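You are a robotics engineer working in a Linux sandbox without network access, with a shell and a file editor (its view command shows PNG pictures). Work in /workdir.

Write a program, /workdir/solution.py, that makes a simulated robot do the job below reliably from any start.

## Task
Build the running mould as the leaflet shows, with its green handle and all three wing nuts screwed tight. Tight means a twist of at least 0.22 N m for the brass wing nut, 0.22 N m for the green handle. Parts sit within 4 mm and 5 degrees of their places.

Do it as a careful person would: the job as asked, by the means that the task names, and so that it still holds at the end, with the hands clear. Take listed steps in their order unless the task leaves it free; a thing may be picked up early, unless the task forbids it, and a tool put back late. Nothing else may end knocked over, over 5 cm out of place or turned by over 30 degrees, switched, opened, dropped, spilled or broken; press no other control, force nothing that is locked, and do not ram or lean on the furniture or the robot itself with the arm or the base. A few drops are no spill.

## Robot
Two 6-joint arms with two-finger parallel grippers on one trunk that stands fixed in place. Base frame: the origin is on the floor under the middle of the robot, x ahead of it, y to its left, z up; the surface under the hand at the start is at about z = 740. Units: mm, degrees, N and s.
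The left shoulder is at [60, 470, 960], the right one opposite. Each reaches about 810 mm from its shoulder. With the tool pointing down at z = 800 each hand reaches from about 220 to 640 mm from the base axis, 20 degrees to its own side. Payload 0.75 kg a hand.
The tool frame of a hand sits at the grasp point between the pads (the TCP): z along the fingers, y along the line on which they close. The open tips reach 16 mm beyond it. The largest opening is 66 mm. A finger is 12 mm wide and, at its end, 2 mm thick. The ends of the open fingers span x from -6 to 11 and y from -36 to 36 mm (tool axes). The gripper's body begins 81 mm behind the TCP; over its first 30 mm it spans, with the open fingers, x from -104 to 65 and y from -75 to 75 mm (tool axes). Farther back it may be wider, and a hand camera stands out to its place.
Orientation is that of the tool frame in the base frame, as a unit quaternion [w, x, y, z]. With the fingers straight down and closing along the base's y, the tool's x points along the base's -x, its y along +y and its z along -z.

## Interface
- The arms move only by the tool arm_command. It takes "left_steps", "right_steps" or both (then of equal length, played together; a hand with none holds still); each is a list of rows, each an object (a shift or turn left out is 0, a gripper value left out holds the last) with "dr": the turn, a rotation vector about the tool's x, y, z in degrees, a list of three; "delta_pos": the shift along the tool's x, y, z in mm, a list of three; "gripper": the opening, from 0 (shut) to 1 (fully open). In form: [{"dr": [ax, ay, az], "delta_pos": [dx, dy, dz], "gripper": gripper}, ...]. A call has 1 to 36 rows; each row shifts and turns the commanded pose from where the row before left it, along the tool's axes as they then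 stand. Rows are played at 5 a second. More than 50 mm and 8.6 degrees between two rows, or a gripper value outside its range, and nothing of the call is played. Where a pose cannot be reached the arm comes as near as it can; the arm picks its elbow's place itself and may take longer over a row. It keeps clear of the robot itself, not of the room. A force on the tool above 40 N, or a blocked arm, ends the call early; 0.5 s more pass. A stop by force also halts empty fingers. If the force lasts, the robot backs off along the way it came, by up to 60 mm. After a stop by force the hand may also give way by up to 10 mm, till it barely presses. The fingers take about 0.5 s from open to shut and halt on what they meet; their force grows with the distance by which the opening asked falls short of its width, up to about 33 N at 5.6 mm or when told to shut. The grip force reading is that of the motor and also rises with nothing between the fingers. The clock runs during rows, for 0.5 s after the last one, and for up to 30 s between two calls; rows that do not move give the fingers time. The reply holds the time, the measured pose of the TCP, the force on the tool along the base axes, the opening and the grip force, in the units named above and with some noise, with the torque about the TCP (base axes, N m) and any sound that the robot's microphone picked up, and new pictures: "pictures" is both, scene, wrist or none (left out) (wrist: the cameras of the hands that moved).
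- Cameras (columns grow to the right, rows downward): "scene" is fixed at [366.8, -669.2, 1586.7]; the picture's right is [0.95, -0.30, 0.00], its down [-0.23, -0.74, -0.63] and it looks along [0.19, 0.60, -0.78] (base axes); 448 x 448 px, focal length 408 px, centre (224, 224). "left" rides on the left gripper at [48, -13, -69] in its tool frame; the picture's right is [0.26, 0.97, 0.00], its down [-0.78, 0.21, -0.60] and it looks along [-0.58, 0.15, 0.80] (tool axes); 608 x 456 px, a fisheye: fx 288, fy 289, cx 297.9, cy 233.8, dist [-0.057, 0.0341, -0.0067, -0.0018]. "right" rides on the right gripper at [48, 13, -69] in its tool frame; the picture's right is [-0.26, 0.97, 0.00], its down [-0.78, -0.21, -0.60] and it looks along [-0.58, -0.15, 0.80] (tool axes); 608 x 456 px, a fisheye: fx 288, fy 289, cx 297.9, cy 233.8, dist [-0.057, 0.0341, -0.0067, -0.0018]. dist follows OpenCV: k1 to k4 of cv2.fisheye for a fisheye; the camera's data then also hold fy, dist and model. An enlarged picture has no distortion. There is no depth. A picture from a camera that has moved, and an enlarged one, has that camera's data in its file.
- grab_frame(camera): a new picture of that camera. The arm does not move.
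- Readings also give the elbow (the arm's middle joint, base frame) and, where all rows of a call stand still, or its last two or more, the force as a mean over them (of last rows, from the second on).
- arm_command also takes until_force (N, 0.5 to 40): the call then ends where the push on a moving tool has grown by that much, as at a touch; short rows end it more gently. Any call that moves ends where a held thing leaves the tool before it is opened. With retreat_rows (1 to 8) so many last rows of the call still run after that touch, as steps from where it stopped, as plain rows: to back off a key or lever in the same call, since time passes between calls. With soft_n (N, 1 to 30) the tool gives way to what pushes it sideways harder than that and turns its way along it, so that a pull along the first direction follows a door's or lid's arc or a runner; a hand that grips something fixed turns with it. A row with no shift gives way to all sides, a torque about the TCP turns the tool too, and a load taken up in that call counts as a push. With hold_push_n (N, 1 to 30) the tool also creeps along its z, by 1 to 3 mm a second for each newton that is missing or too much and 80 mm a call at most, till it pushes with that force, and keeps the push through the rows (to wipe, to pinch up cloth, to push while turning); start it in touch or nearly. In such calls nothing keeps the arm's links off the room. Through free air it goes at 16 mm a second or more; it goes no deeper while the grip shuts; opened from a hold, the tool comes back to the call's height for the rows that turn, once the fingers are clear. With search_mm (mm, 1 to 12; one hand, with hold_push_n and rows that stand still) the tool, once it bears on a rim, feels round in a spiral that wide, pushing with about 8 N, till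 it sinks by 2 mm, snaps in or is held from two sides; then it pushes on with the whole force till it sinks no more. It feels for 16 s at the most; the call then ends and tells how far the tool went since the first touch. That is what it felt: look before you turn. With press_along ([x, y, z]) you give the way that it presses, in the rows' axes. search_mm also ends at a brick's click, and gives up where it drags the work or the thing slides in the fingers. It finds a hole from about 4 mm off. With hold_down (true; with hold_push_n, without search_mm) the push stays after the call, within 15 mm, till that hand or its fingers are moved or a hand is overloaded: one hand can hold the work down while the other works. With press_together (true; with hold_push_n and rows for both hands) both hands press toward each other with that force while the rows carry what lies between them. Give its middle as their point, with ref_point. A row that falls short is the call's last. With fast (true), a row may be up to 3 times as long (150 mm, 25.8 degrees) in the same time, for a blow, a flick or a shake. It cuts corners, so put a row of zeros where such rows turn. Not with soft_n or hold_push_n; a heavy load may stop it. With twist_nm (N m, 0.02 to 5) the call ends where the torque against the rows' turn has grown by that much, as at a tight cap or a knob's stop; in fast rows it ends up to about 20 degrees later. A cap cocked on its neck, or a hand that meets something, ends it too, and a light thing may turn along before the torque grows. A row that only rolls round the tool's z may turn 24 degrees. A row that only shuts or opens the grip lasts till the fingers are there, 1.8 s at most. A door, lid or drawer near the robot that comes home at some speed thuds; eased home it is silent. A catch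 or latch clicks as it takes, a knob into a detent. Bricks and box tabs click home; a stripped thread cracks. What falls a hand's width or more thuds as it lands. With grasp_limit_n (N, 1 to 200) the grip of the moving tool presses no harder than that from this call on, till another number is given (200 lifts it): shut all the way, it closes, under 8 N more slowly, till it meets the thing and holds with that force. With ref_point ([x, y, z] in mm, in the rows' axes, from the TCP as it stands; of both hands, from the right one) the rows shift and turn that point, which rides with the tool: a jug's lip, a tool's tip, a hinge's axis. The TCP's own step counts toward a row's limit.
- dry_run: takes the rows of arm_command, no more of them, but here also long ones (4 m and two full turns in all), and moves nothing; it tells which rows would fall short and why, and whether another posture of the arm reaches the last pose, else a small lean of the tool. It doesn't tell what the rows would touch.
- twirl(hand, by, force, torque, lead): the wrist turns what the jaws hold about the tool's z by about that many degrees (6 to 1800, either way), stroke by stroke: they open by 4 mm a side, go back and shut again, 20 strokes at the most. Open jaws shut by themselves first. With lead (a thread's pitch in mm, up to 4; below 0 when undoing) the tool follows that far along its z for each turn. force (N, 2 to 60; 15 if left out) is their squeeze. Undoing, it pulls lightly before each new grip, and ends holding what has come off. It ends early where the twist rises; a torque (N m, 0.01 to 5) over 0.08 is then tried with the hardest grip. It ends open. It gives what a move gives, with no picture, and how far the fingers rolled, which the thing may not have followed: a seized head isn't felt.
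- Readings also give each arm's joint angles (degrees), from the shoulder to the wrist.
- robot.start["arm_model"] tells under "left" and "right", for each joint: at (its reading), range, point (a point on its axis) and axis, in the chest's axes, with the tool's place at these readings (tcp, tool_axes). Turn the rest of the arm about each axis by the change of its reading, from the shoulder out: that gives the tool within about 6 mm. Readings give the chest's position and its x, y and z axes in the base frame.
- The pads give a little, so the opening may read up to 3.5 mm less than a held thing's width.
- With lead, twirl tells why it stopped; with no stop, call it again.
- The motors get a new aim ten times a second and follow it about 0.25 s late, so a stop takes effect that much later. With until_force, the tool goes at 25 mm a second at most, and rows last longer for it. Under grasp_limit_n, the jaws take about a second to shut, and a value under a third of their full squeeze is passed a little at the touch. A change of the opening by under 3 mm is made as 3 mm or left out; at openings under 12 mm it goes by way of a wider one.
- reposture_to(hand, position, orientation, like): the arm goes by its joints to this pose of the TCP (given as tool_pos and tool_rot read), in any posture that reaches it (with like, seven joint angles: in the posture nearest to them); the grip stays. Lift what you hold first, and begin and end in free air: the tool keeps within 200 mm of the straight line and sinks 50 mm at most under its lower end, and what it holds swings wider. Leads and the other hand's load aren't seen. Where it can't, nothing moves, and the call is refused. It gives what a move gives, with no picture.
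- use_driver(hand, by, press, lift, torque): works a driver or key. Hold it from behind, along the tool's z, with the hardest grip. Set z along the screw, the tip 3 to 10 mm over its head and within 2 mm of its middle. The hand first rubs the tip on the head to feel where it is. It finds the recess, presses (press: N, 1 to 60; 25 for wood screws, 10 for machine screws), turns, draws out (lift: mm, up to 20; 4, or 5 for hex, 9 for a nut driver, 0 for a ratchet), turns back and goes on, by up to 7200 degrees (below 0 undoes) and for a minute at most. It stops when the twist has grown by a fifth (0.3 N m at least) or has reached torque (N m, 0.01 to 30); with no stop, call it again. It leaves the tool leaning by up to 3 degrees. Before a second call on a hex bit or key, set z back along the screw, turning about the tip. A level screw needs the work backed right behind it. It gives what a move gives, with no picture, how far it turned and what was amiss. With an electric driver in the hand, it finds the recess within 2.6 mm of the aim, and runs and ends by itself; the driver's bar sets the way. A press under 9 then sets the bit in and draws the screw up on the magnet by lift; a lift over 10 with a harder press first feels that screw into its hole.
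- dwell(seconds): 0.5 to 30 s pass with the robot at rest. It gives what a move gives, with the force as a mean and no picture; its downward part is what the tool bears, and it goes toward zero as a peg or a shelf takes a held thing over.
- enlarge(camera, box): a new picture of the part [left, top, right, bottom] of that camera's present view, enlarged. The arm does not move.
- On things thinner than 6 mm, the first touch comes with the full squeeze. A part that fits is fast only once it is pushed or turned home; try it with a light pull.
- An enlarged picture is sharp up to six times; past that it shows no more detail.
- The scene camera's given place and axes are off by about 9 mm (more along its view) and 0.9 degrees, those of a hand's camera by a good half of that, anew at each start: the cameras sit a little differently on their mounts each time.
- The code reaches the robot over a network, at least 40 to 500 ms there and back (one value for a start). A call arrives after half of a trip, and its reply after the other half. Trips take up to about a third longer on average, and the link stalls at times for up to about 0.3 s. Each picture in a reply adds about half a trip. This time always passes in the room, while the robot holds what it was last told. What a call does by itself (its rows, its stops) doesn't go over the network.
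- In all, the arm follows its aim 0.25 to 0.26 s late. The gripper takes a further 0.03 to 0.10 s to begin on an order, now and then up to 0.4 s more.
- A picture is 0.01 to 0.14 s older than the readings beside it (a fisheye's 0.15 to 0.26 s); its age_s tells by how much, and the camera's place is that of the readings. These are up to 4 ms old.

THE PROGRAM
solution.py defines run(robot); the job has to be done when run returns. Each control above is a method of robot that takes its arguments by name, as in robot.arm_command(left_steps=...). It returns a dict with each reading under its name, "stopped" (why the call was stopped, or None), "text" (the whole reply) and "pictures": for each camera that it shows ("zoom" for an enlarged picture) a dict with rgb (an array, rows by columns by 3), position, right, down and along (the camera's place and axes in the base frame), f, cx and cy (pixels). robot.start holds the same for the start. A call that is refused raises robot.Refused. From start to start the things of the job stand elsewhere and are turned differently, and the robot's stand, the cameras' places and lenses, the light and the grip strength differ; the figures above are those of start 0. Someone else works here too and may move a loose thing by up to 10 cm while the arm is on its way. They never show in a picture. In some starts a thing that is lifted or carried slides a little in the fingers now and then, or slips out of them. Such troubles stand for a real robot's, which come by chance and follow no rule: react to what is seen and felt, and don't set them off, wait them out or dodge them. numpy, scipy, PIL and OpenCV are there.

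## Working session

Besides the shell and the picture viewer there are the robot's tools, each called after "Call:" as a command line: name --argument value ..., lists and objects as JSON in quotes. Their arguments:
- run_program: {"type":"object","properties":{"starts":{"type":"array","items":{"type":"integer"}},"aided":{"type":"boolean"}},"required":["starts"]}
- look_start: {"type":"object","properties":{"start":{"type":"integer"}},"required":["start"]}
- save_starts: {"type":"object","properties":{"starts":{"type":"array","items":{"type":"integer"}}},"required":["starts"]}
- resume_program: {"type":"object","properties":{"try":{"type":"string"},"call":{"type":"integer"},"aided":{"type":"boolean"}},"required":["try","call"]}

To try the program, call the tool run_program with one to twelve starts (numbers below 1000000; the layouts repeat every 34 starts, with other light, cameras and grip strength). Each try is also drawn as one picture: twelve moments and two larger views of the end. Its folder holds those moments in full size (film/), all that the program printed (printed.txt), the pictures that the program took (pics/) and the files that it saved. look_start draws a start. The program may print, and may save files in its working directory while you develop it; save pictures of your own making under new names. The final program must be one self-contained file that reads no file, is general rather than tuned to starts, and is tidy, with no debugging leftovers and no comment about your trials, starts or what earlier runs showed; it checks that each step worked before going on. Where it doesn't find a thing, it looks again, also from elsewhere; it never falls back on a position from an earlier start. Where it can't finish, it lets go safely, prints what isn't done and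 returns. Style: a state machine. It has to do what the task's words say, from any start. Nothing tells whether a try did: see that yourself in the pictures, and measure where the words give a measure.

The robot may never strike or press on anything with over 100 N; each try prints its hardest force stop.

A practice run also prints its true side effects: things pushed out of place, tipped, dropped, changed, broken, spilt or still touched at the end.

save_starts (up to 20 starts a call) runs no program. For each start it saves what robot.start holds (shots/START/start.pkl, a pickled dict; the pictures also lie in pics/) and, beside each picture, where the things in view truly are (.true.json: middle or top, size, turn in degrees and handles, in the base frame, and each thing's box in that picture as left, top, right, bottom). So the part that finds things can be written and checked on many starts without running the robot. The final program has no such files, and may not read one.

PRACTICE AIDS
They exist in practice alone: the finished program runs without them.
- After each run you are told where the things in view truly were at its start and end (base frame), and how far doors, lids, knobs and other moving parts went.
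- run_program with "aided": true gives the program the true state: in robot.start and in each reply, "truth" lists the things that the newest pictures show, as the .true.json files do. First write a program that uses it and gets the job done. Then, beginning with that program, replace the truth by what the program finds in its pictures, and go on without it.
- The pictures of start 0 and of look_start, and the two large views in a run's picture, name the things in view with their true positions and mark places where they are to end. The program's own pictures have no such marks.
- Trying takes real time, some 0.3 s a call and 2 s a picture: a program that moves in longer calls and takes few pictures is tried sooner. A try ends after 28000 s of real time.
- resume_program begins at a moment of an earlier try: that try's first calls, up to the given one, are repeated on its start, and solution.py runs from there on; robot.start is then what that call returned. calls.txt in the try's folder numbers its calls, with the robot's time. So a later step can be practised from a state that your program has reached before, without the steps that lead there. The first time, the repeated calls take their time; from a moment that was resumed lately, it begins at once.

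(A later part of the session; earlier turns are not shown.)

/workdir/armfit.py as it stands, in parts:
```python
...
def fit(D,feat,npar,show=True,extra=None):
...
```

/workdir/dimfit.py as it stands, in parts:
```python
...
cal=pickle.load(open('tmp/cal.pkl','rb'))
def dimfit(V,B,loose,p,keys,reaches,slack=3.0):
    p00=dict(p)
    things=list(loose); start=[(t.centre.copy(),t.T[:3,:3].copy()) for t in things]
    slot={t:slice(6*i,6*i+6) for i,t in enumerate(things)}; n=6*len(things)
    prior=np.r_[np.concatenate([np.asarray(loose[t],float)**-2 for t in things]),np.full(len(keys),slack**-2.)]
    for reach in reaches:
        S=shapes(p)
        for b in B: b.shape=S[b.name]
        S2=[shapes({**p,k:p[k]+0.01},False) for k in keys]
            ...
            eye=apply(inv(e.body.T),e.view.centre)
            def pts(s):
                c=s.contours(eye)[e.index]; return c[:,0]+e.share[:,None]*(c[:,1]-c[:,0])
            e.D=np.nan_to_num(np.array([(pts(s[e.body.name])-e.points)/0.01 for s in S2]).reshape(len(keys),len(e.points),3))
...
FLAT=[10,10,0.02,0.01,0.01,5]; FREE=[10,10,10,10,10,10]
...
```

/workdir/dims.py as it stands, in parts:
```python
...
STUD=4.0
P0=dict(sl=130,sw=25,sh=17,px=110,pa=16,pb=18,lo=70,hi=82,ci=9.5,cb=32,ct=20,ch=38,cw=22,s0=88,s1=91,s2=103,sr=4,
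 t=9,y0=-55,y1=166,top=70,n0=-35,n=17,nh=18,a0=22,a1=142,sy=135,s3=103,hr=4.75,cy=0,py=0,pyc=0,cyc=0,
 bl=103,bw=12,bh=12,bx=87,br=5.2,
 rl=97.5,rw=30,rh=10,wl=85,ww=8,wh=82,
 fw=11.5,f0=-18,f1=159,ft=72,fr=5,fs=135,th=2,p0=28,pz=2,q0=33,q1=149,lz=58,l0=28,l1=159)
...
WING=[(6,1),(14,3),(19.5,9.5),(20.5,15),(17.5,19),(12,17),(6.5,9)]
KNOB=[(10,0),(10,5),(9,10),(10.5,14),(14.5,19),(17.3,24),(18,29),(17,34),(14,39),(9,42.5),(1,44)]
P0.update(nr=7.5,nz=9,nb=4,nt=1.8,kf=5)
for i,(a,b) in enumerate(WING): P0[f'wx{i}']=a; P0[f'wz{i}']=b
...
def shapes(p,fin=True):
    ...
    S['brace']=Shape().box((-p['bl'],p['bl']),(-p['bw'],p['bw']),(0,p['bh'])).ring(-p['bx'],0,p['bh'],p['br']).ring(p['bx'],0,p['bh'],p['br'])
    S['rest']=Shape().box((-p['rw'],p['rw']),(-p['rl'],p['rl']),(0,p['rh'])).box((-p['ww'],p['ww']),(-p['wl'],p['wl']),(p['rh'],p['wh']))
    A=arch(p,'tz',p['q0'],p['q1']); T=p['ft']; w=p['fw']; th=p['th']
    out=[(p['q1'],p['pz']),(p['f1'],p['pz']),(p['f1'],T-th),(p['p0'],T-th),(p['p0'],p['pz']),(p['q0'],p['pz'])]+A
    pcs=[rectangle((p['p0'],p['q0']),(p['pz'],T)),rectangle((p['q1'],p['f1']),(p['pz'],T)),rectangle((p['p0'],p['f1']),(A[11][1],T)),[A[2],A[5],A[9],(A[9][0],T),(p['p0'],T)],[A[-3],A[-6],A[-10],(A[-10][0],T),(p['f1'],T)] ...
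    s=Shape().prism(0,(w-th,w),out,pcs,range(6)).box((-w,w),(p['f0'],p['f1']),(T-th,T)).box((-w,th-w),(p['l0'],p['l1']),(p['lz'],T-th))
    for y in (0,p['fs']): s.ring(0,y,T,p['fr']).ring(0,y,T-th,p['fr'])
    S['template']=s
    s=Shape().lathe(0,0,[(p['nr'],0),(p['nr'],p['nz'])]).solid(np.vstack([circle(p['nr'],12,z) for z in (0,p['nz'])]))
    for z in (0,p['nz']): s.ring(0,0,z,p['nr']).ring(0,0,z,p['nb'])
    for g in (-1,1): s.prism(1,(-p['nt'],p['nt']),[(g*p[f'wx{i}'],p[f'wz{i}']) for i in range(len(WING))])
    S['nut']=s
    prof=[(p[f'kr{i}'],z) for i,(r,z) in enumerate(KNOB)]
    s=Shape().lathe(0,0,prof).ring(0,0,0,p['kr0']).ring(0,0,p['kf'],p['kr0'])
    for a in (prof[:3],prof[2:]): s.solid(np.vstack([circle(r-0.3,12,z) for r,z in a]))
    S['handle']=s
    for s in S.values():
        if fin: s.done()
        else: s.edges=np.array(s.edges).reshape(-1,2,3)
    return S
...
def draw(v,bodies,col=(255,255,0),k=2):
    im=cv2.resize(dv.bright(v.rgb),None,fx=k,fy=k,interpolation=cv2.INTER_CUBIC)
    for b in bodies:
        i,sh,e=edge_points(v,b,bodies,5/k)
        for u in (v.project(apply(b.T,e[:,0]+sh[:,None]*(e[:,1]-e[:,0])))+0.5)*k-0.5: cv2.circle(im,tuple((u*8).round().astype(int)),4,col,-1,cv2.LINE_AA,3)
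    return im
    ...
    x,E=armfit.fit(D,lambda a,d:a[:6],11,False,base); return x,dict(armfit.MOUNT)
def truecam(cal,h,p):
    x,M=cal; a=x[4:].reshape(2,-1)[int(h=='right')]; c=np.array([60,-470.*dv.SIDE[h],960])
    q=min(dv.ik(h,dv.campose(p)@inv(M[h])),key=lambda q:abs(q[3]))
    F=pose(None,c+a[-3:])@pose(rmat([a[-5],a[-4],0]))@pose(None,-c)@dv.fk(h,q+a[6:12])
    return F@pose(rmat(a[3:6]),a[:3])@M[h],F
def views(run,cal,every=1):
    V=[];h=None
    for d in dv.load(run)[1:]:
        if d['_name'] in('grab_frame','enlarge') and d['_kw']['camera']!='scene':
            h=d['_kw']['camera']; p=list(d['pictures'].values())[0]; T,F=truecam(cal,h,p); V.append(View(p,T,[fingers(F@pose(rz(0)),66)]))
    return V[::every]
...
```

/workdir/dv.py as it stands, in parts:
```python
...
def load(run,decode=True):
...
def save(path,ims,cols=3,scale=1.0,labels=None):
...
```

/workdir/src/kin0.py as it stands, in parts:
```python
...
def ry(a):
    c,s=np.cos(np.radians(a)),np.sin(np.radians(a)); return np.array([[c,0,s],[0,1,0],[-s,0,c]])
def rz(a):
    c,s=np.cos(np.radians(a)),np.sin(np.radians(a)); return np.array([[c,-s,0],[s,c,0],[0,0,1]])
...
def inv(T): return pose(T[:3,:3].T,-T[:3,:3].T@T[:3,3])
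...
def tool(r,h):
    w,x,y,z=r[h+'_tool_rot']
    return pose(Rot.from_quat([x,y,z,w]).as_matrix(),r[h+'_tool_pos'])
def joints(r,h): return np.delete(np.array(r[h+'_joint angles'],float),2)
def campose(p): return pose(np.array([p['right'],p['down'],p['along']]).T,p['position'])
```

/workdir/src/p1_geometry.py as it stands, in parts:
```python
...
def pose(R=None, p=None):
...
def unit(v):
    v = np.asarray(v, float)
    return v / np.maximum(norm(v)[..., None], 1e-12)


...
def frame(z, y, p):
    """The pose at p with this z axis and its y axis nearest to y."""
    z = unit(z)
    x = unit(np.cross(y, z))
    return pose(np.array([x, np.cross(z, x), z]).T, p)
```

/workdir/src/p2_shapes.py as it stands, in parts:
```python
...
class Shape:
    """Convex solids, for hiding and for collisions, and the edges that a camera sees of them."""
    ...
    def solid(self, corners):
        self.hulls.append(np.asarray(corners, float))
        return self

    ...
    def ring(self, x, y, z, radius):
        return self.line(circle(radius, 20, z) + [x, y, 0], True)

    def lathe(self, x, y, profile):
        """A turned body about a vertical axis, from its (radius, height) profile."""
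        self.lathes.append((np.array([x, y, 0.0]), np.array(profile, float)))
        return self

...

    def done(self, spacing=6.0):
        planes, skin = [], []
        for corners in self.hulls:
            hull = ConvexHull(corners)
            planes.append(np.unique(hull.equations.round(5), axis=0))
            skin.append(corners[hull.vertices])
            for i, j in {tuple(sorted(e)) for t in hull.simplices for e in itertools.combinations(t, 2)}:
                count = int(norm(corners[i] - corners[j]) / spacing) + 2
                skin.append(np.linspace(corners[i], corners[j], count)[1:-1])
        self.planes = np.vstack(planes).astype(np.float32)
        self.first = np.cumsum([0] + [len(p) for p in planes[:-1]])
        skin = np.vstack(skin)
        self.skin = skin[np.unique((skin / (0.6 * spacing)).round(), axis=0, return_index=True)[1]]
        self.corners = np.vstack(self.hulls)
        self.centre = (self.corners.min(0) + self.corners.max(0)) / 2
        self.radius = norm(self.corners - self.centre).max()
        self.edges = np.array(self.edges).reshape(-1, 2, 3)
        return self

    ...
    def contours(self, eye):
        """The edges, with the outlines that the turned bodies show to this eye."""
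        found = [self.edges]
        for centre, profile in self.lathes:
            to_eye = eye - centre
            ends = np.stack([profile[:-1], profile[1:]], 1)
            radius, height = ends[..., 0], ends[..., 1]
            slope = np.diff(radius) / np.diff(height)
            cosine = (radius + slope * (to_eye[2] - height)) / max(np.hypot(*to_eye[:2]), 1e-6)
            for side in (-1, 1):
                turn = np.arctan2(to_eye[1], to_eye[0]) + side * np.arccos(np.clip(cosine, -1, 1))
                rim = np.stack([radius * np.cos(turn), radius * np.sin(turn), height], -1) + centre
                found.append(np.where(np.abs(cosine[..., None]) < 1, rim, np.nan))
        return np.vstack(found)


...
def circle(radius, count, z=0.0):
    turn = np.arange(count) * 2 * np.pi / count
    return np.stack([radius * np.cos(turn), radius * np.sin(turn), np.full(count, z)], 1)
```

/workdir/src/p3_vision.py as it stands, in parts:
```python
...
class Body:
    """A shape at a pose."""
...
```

View /workdir/tmp/a.png

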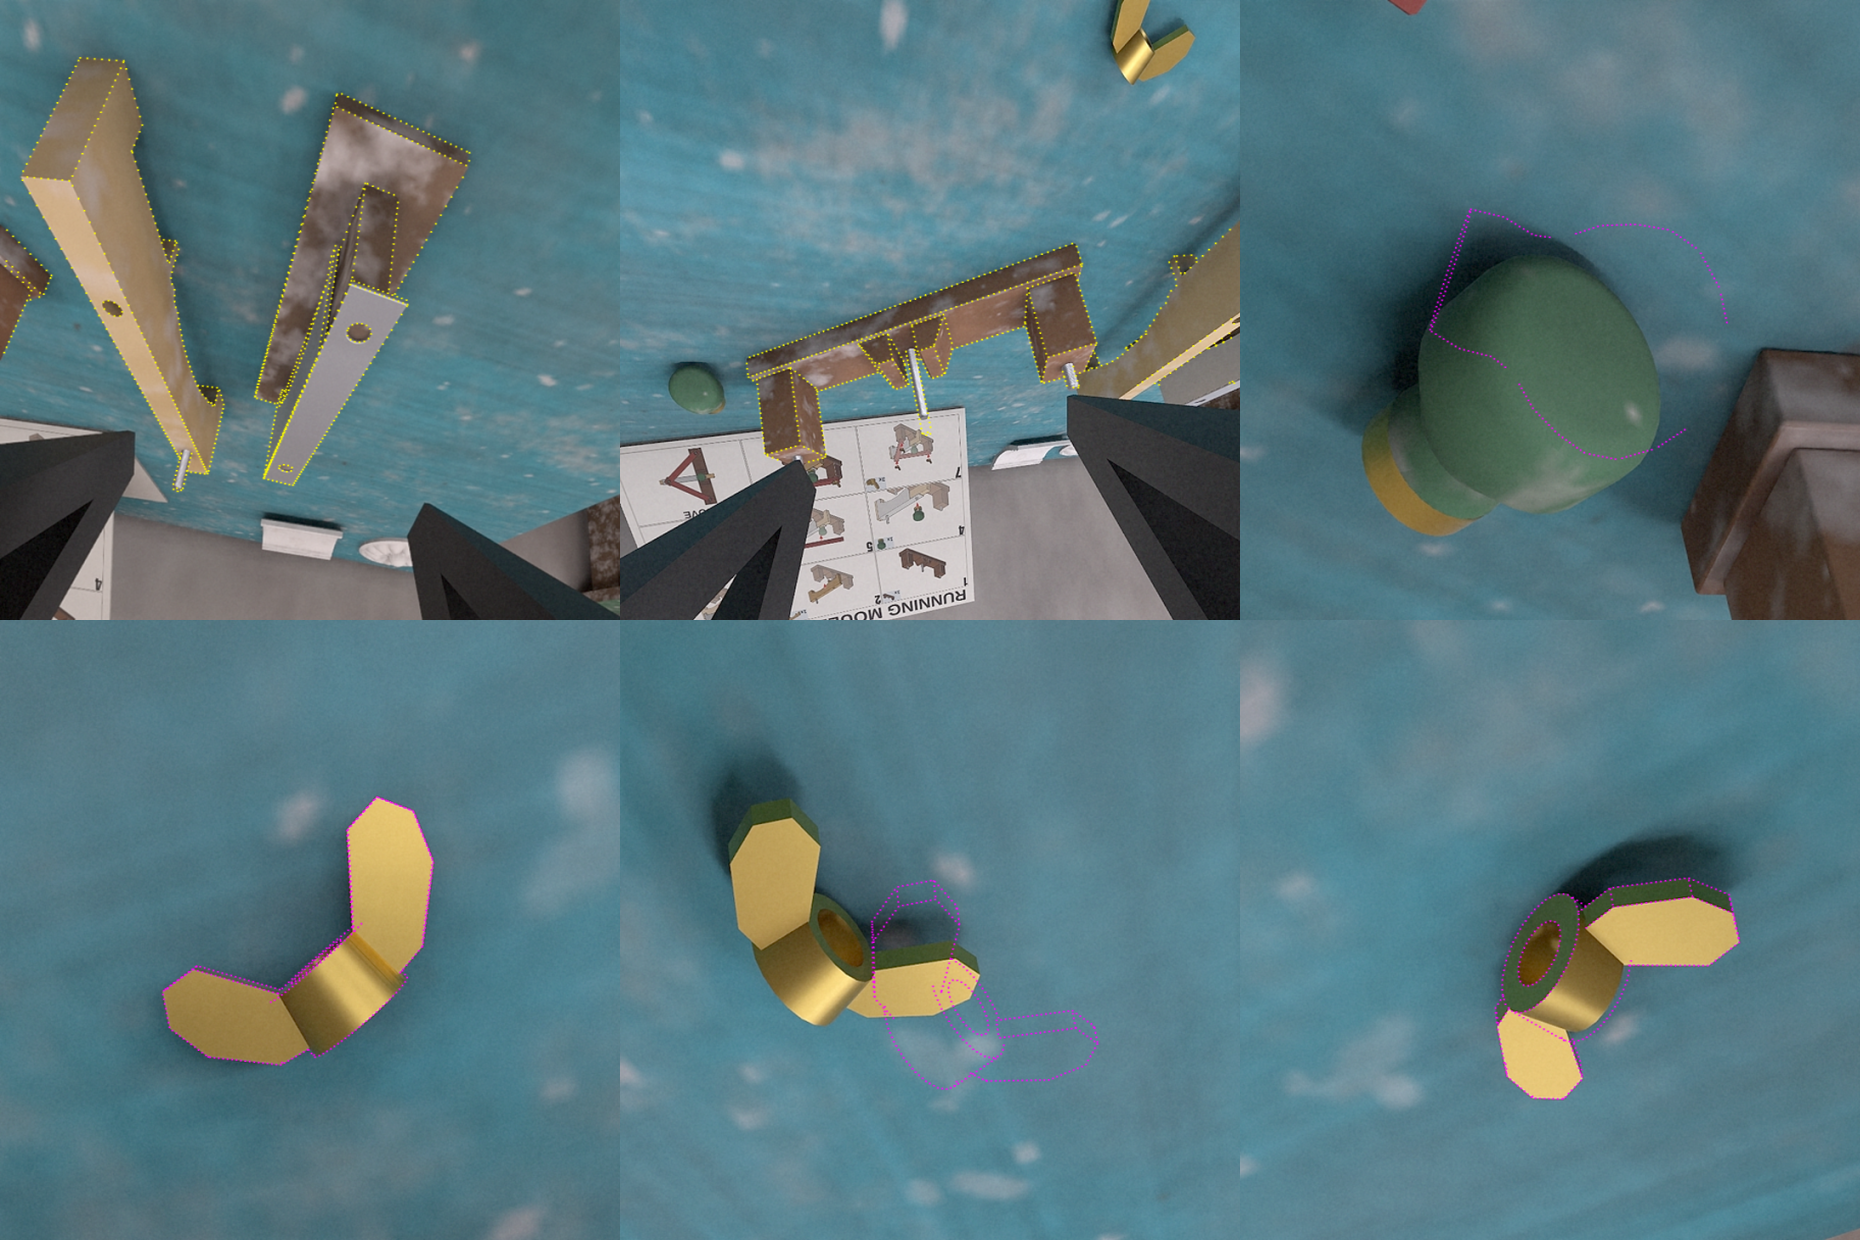

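```bash
cd /workdir; export OMP_NUM_THREADS=1 OPENBLAS_NUM_THREADS=1; python - <<'E'
s=open('dims.py').read()
s=s.replace("def truecam(cal,h,p):","def truecam(cal,h,p,q0):").replace("key=lambda q:abs(q[3]))","key=lambda q:abs(q-q0).sum())")
s=s.replace("        if d['_name'] in('grab_frame','enlarge')","        if 'left_joint angles' in d: last=d\n        if d['_name'] in('grab_frame','enlarge')").replace("truecam(cal,h,p);","truecam(cal,h,p,dv.joints(last,h));")
s=s.replace("[(p['nr'],0),(p['nr'],p['nz'])]","[(p['nr'],0),(p['nq'],p['nz'])]").replace("for z in (0,p['nz']): s.ring(0,0,z,p['nr'])","for z,r in ((0,p['nr']),(p['nz'],p['nq'])): s.ring(0,0,z,r)").replace("circle(p['nr'],12,z) for z in (0,p['nz'])","circle(r,12,z) for z,r in ((0,p['nr']),(p['nz'],p['nq']))")
s=s.replace("P0.update(nr=7.5,","P0.update(nq=7,nr=7.5,")
open('dims.py','w').write(s)
E
cat > tmp/t.py <<'E'
exec(open('/workdir/dimfit.py').read())
p,BT,VT=pickle.load(open('tmp/dim2.pkl','rb')); p.update(s0=83,nq=7,nr=7.5); p.update({k:v for k,v in P0.items() if k[0]=='k'}); S=shapes(p)
V=views('004_start0',cal['006_start0'])
print([round(gap(v.T,T)[0],1) for v,T in zip(V,VT)])
Z_=[v for v in V if v.lens is None]
B=[Body(n,S[n],T) for n,T in BT[:6]]
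VV=Z_[:10]+Z_[16:]
W=[v for v in V if v.lens is not None]
loose={b:(FREE if b.name=='template' else FLAT) for b in B}
loose.update({v:[0.4]*3+[0.1]*3 for v in VV+W})
dimfit(VV+W,B,loose,p,['s0','s1','s2','s3','cy','sr','sy','fs','bx','hr'],(6,4,3,2))
ims=[draw(Z_[i],B,k=1.2) for i in (9,)]
def lying(n,c,az,tilt):
    R=rz(az)@ry(tilt)@rz(90); return Body(n,S[n],pose(R,np.array(c)-R@S[n].centre))
def search(n,c,tilt,vs):
    best=None
    for az in range(0,360,15):
        b=lying(n,c,az,tilt); r=fit(vs,{b:[10,10,1,3,3,20]},reaches=(40,25,15,8,4))[b][0]
        if best is None or r>best[0]: best=(r,b)
    print(n,best[0]); return best[1]
H=search('handle',(624,-150,757),77,[Z_[10],Z_[8],Z_[9],W[10]])
Ns=[search('nut',(364,56,747.5),90,[Z_[11],Z_[9]]),search('nut',(368,-420,747.5),90,Z_[12:16])]
B2=[H]+Ns; vs=Z_[8:16]
loose={b:[10,10,1,10,10,10] for b in B2}; loose.update({v:[0.4]*3+[0.1]*3 for v in vs})
dimfit(vs,B2,loose,p,[k for k in p if k[0]=='k' or k[:2] in('wx','wz','nr','nq','nz','nb','nt')],(14,10,8,6,4,3,2),1.5)
pickle.dump((p,[(b.name,b.T) for b in B+B2],[v.T for v in V]),open('tmp/dim3.pkl','wb'))
dv.save('tmp/a.png',ims+[draw(Z_[i],B2,k=1.2,col=(255,0,255)) for i in (8,10,11,13,15)],3,0.8)
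E
time python tmp/t.py
```

```text
[0.4, 0.4, 0.1, 0.3, 0.3, 0.4, 0.2, 0.6, 0.2, 0.3, 0.8, 0.7, 0.4, 0.6, 0.1, 0.2, 0.8, 0.2, 0.4, 0.2, 9.8, 9.5, 0.3, 0.3, 0.2, 0.1, 9.2, 9.1, 0.6, 0.2, 0.4, 0.4, 0.2, 0.2, 0.5, 0.5]
s0=83.1(±0.6) s1=90.4(±0.3) s2=102.4(±0.4) s3=102.2 cy=7.8 sr=3.7 sy=132.4 fs=132.0 bx=89.2 hr=4.4
slipper [544.87  11.32 791.12] [  0.     0.   -56.43] 0.79
stock [483.12 216.2  791.43] [  0.     0.01 -77.51] 0.9
rest [457.69 310.66 782.09] [  0.     0.   -93.16] 0.84
template [457.02 310.61 789.38] [ -0.23  -0.08 -93.16] 0.8
brace [ 479.89 -278.47  745.98] [-0.   -0.   84.27] 0.92
brace [ 582.86 -302.5   745.98] [ 0.  -0.  94.9] 0.94
handle 0.3440422906161385
nut 0.8334759805091894
nut 0.358672550668706
nr=8.0 nz=9.1 nb=4.4 nt=1.7 kf=0.2 wx0=7.6 wz0=1.2 wx1=12.1 wz1=2.0 wx2=19.1 wz2=9.0 wx3=20.6 wz3=15.1 wx4=18.1 wz4=19.2 wx5=13.0 wz5=18.7 wx6=6.3 wz6=9.3 kr0=10.1 kr1=9.9(±0.6) kr2=9.0(±1.5) kr3=10.5(±1.5) kr4=15.0(±0.6) kr5=18.1 kr6=17.7 kr7=17.1 kr8=14.1(±0.4) kr9=9.0(±1.5) kr10=1.0(±1.5) nq=6.6
handle [ 622.32 -149.62  757.15] [ 64.03 -47.6  -61.5 ] 0.46
nut [364.91  56.35 747.42] [ 62.62 -78.6  -78.53] 0.83
nut [ 370.39 -420.99  747.39] [ 79.1  -51.02 -50.86] 0.89
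real	0m6.241s
user	0m6.038s
sys	0m0.192s
```

View /workdir/tmp/a.png

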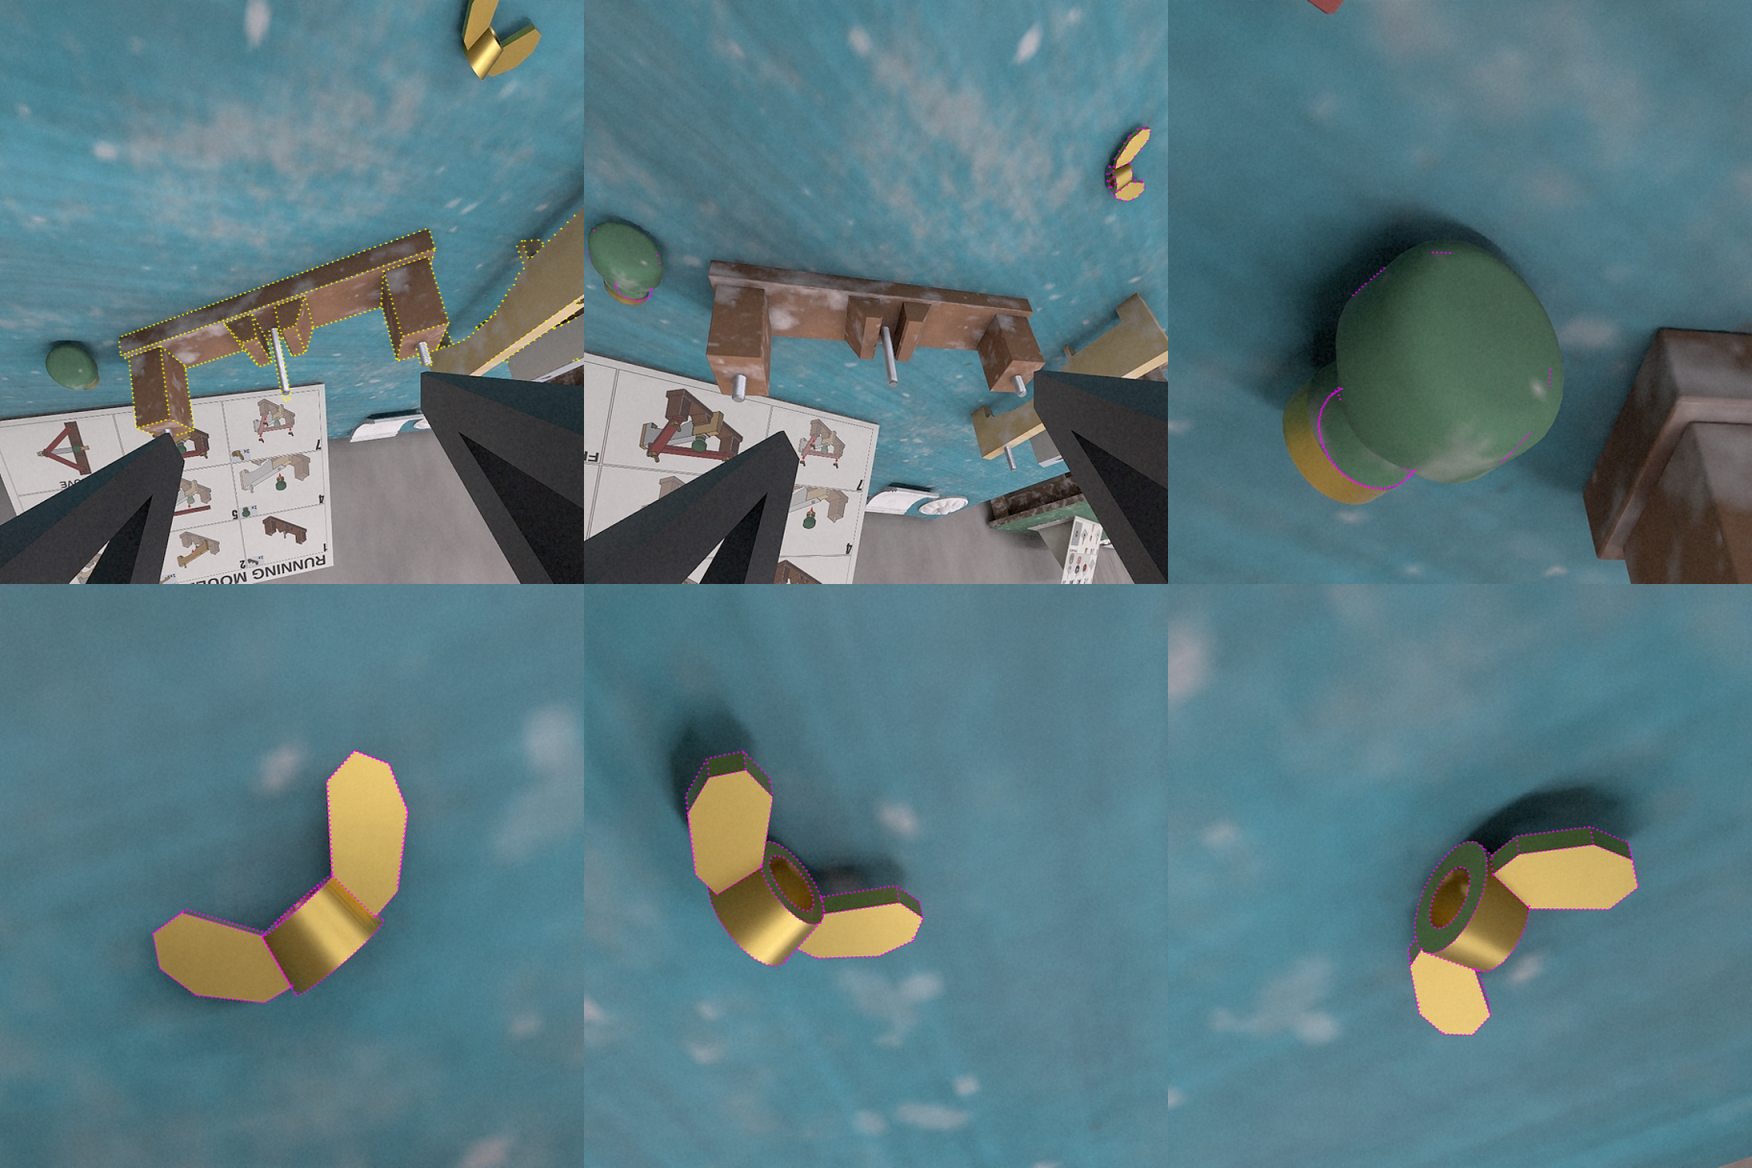

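```bash
cd /workdir; export OMP_NUM_THREADS=1 OPENBLAS_NUM_THREADS=1; python - <<'E'
s=open('src/p2_shapes.py').read()
a=s.index('    def lathe('); b=s.index('    def done(')
s=s[:a]+'''    def lathe(self, x, y, profile, count=24):
        """A convex turned body about a vertical axis, from its (radius, height) profile."""
        self.lathes.append(np.vstack([circle(radius, count, z) for radius, z in profile]) + [x, y, 0])
        return self.solid(np.vstack([circle(radius, count // 2, z) for radius, z in profile]) + [x, y, 0])

    def stud(self, x, y, foot, top):
        return self.lathe(x, y, [(STUD, foot), (STUD, top)], 16)

'''+s[b:]
a=s.index('        for centre, profile in self.lathes:'); b=s.index('        return np.vstack(found)')
s=s[:a]+'''        for points in self.lathes:
            towards = unit(points.mean(0) - eye)
            local = (points - eye) @ frame(towards, np.eye(3)[np.abs(towards).argmin()], eye)[:3, :3]
            rim = points[cv2.convexHull((local[:, :2] / local[:, 2:]).astype(np.float32), returnPoints=False)[:, 0]]
            found.append(np.stack([rim, np.roll(rim, -1, 0)], 1))
'''+s[b:]
open('src/p2_shapes.py','w').write(s)
s=open('dims.py').read()
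a=s.index("    s=Shape().lathe(0,0,[(p['nr']"); b=s.index("    for z,r in ((0,p['nr'])")
s=s[:a]+"    s=Shape().lathe(0,0,[(p['nr'],0),(p['nq'],p['nz'])])\n"+s[b:]
a=s.index("    s=Shape().lathe(0,0,prof)"); b=s.index("    S['handle']")
s=s[:a]+"    s=Shape().lathe(0,0,prof[:3]).lathe(0,0,prof[2:]).ring(0,0,p['kf'],p['kr1'])\n"+s[b:]
s=s.replace("KNOB=[(10,0),(10,5),(9,10),(10.5,14),(14.5,19),(17.3,24),(18,29),(17,34),(14,39),(9,42.5),(1,44)]","KNOB=[(10,0),(10,5),(9.5,13),(13,17),(16.3,21),(18,26),(18,30),(16.8,34.5),(13.6,39),(9,42.3),(1,44)]")
open('dims.py','w').write(s)
s=open('dimfit.py').read()
s=s.replace("c=s.contours(eye)[e.index]; return","c=allpts(s)[ids]; return").replace("            def pts(s):","""            A=allpts(e.body.shape); ends=e.body.shape.contours(eye)[e.index]; ids=cKDTree(A).query(ends)[1]
            def pts(s):""").replace("def dimfit(","from scipy.spatial import cKDTree\ndef allpts(s): return np.vstack([s.edges.reshape(-1,3)]+s.lathes)\ndef dimfit(")
open('dimfit.py','w').write(s)
E
cat > tmp/t.py <<'E'
exec(open('/workdir/dimfit.py').read())
p,BT,VT=pickle.load(open('tmp/dim3.pkl','rb')); p.update({k:v for k,v in P0.items() if k[0]=='k'}); S=shapes(p)
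V=views('004_start0',cal['006_start0'])
for v,T in zip(V,VT): v.T=T
Z_=[v for v in V if v.lens is None]; W=[v for v in V if v.lens is not None]
H=Body('handle',S['handle'],BT[6][1]); H.T=H.T@pose(None,[0,0,-4])
vs=[Z_[i] for i in (7,8,9,10)]+[W[i] for i in (7,8,9,10)]
print(fit(vs,{H:[10,10,2,10,10,10]},reaches=(30,20,15,8,4)))
loose={H:[10,10,1,10,10,10]}; loose.update({v:[0.2]*3+[0.05]*3 for v in vs})
dimfit(vs,[H],loose,p,[k for k in p if k[0]=='k'],(14,10,8,6,4,3,2),1.0)
print(H.T[:3,2],H.T[:3,3])
dv.save('tmp/a.png',[draw(Z_[10],[H],k=1.2,col=(255,0,255)),draw(Z_[8],[H],k=4,col=(255,0,255))[700:1430,:730]],3,1)
E
time python tmp/t.py
```

```text
{<__main__.Body object at 0x7f93b85b7890>: (0.3835636786140387, 429)}
kf=3.4(±0.5) kr0=9.5 kr1=10.6 kr2=9.3(±0.9) kr3=13.0(±1.0) kr4=16.9 kr5=18.8 kr6=18.0(±1.0) kr7=18.1 kr8=15.4 kr9=9.0(±1.0) kr10=1.0(±1.0)
handle [ 621.85 -148.81  757.48] [ 65.23 -49.23 -65.17] 0.5
[-0.94 -0.24  0.24] [ 642.59 -143.6   752.3 ]
real	0m1.491s
user	0m1.349s
sys	0m0.099s
```

View /workdir/tmp/a.png

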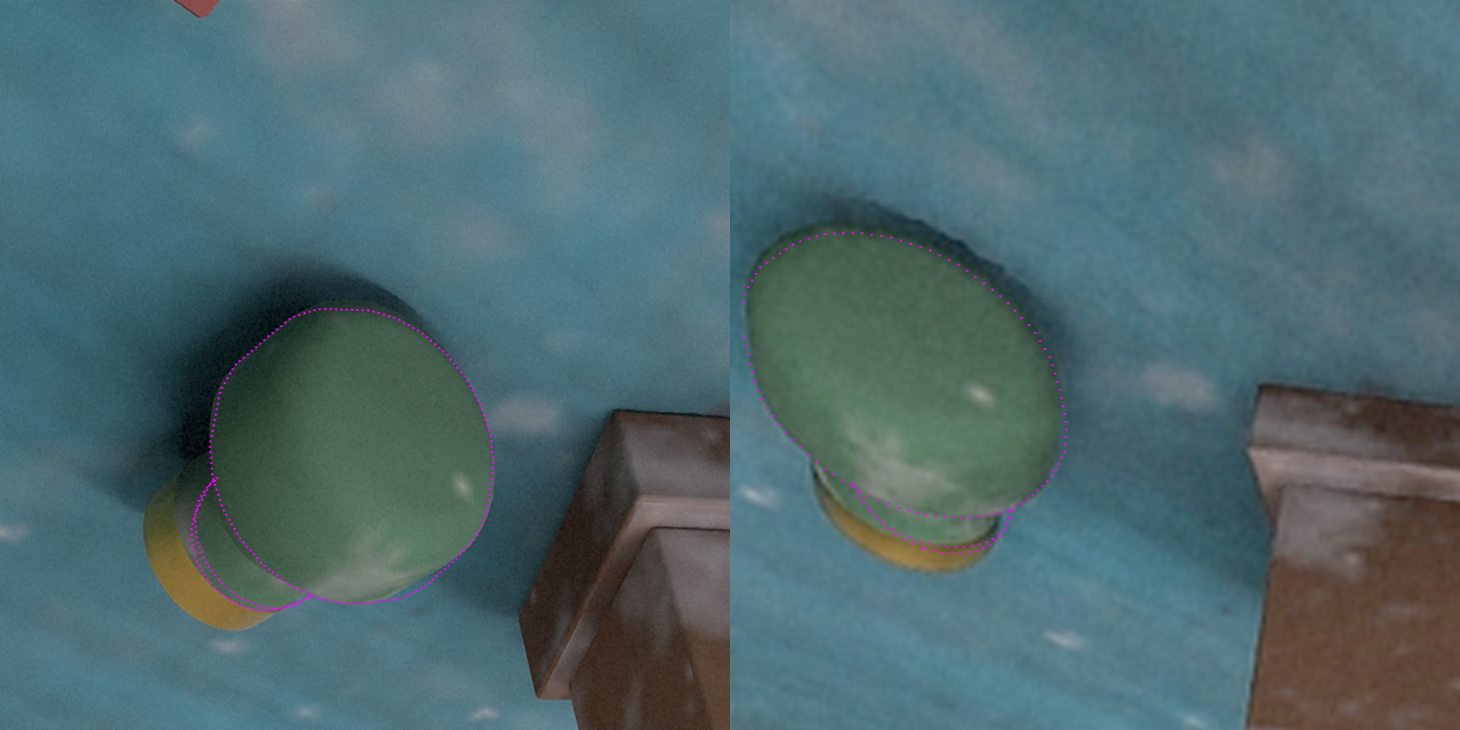

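```bash
cd /workdir; export OMP_NUM_THREADS=1 OPENBLAS_NUM_THREADS=1
python - <<'E'
import pickle,json,glob,numpy as np
from dv import *
for n in range(0,34,3):
    s=pickle.load(open(f'shots/{n}/start.pkl','rb'))
    t=json.load(open(glob.glob(f'shots/{n}/pics/*scene*.true.json')[0]))['things']
    M=inv(tool(s,'left'))@campose(s['pictures']['left'])
    print(n,s['chest position'],[x['foot_top_z'][0] for x in t if 'slipper' in x['name']],M[:3,3],s['pictures']['left']['f'],joints(s,'left'),joints(s,'right'))
print(s.keys()); print(s['pictures']['left'].keys(), s['pictures']['left']['right'], s['pictures']['left']['position'])
E
cat runs/008_start0/calls.txt | cut -c1-200 | head -12; sed -n 1,60p src/e6.py
```

```text
0 [-0.0, 0.1, 960.1] [740.0] [ 47.93 -13.4  -69.22] 288.0 [53.8 26.7 56.2  0.1 98.6 53.5] [49.5  2.5 82.9  0.  95.7 49.2]
3 [-0.0, 0.0, 959.9] [740.0] [ 47.22 -12.   -69.  ] 288.0 [54.8 31.5 50.1  0.  99.8 54.6] [40.2  6.2 86.9  0.1 88.  39.8]
6 [0.0, 0.0, 959.9] [740.0] [ 48.54 -13.1  -69.59] 288.0 [61.  20.4 64.4  0.1 96.4 60.8] [40.3  7.2 94.3  0.  79.8 40.1]
9 [0.1, 0.0, 959.9] [740.0] [ 47.22 -12.23 -69.38] 288.0 [50.3  7.9 82.5  0.  90.8 50. ] [-43.3   2.9 100.1  -0.1  78.5 -43.3]
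12 [-0.1, -0.0, 959.9] [740.0] [ 48.64 -12.63 -69.47] 288.0 [53.7 25.9 71.2  0.1 84.3 53.4] [23.3  9.5 86.6  0.1 85.2 23.1]
15 [0.1, -0.0, 960.1] [740.0] [ 48.06 -12.3  -69.37] 288.0 [ 31.8   0.  103.4   0.1  77.8  31.7] [62.2 26.5 55.6  0.  99.1 61.8]
18 [-0.1, 0.0, 960.1] [740.0] [ 47.25 -13.59 -69.22] 288.0 [61.9 26.5 55.2  0.1 99.7 61.6] [19.2  7.3 80.5  0.1 93.2 19. ]
21 [0.1, 0.0, 959.9] [740.0] [ 48.61 -13.56 -69.53] 288.0 [62.2 27.7 54.9  0.  98.8 61.9] [ 30.9  -9.4 106.4   0.   84.1  30.8]
24 [0.2, -0.2, 959.8] [740.0] [ 47.29 -11.72 -69.32] 288.0 [40.   5.4 86.   0.  89.9 39.8] [52.2 18.1 74.   0.1 89.2 51.9]
27 [-0.1, 0.0, 959.8] [740.0] [ 48.36 -12.   -69.18] 288.0 [55.3 32.5 55.2  0.  93.6 54.9] [12.4  3.  99.5  0.  78.8 12.2]
30 [0.1, -0.1, 960.2] [740.0] [ 48.52 -12.14 -69.45] 288.0 [ 59.7   9.2  71.9   0.  100.2  59.4] [51.8 15.9 72.4  0.1 92.9 51.5]
33 [0.1, 0.2, 959.9] [740.0] [ 48.49 -12.3  -69.18] 288.0 [56.3 37.5 51.7  0.1 92.2 55.9] [30.   2.  84.   0.  95.2 29.7]
dict_keys(['stopped', 'text', 't', 'left_tool_pos', 'left_tool_rot', 'left_force', 'left_wrist_torque', 'left_width', 'left_grip_force', 'left_joint angles', 'left_elbow', 'right_tool_pos', 'right_tool_rot', 'right_force', 'right_wrist_torque', 'right_width', 'right_grip_force', 'right_joint angles', 'right_elbow', 'chest position', 'chest axes', 'pictures', 'arm_model'])
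dict_keys(['position', 'right', 'down', 'along', 'f', 'cx', 'cy', 'fy', 'dist', 'model', 'age_s', 'rgb']) [-0.25  0.97  0.02] [ 303.2   19.6 1036.1]
1 2.5 s reposture_to
2 5.0 s reposture_to
3 7.4 s reposture_to
4 8.4 s arm_command
5 9.3 s arm_command
6 10.3 s arm_command
7 11.2 s arm_command
8 12.2 s arm_command
9 13.1 s arm_command
10 14.1 s arm_command
11 15.1 s arm_command
12 16.0 s arm_command
def run(robot):
    robot=Log(robot); r=robot.start
    park=np.array([-30,-35,120,0,90,0.])
    for h in SIDE: repost(robot,h,fk(h,park),park)
    h='right'; out=[]
    T=pose(rz(20)@DOWN,[400,-150,900]); q0=ik(h,T)[0]; r=repost(robot,h,T,q0); aim=T
    for j in range(6):
        qc=q0.copy()
        for s in [1]*16+[-1]*32+[1]*16:
            qc[j]+=s*0.12; new=fk(h,qc); D=inv(aim)@new; aim=new
            r=robot.arm_command(right_steps=[{'delta_pos':D[:3,3].tolist(),'dr':rvec(D[:3,:3]).tolist()}])
            out.append((j,qc.copy(),joints(r,h),tool(r,h),r['right_force'],r['t']))
    pickle.dump(out,open('fine.pkl','wb'))
```

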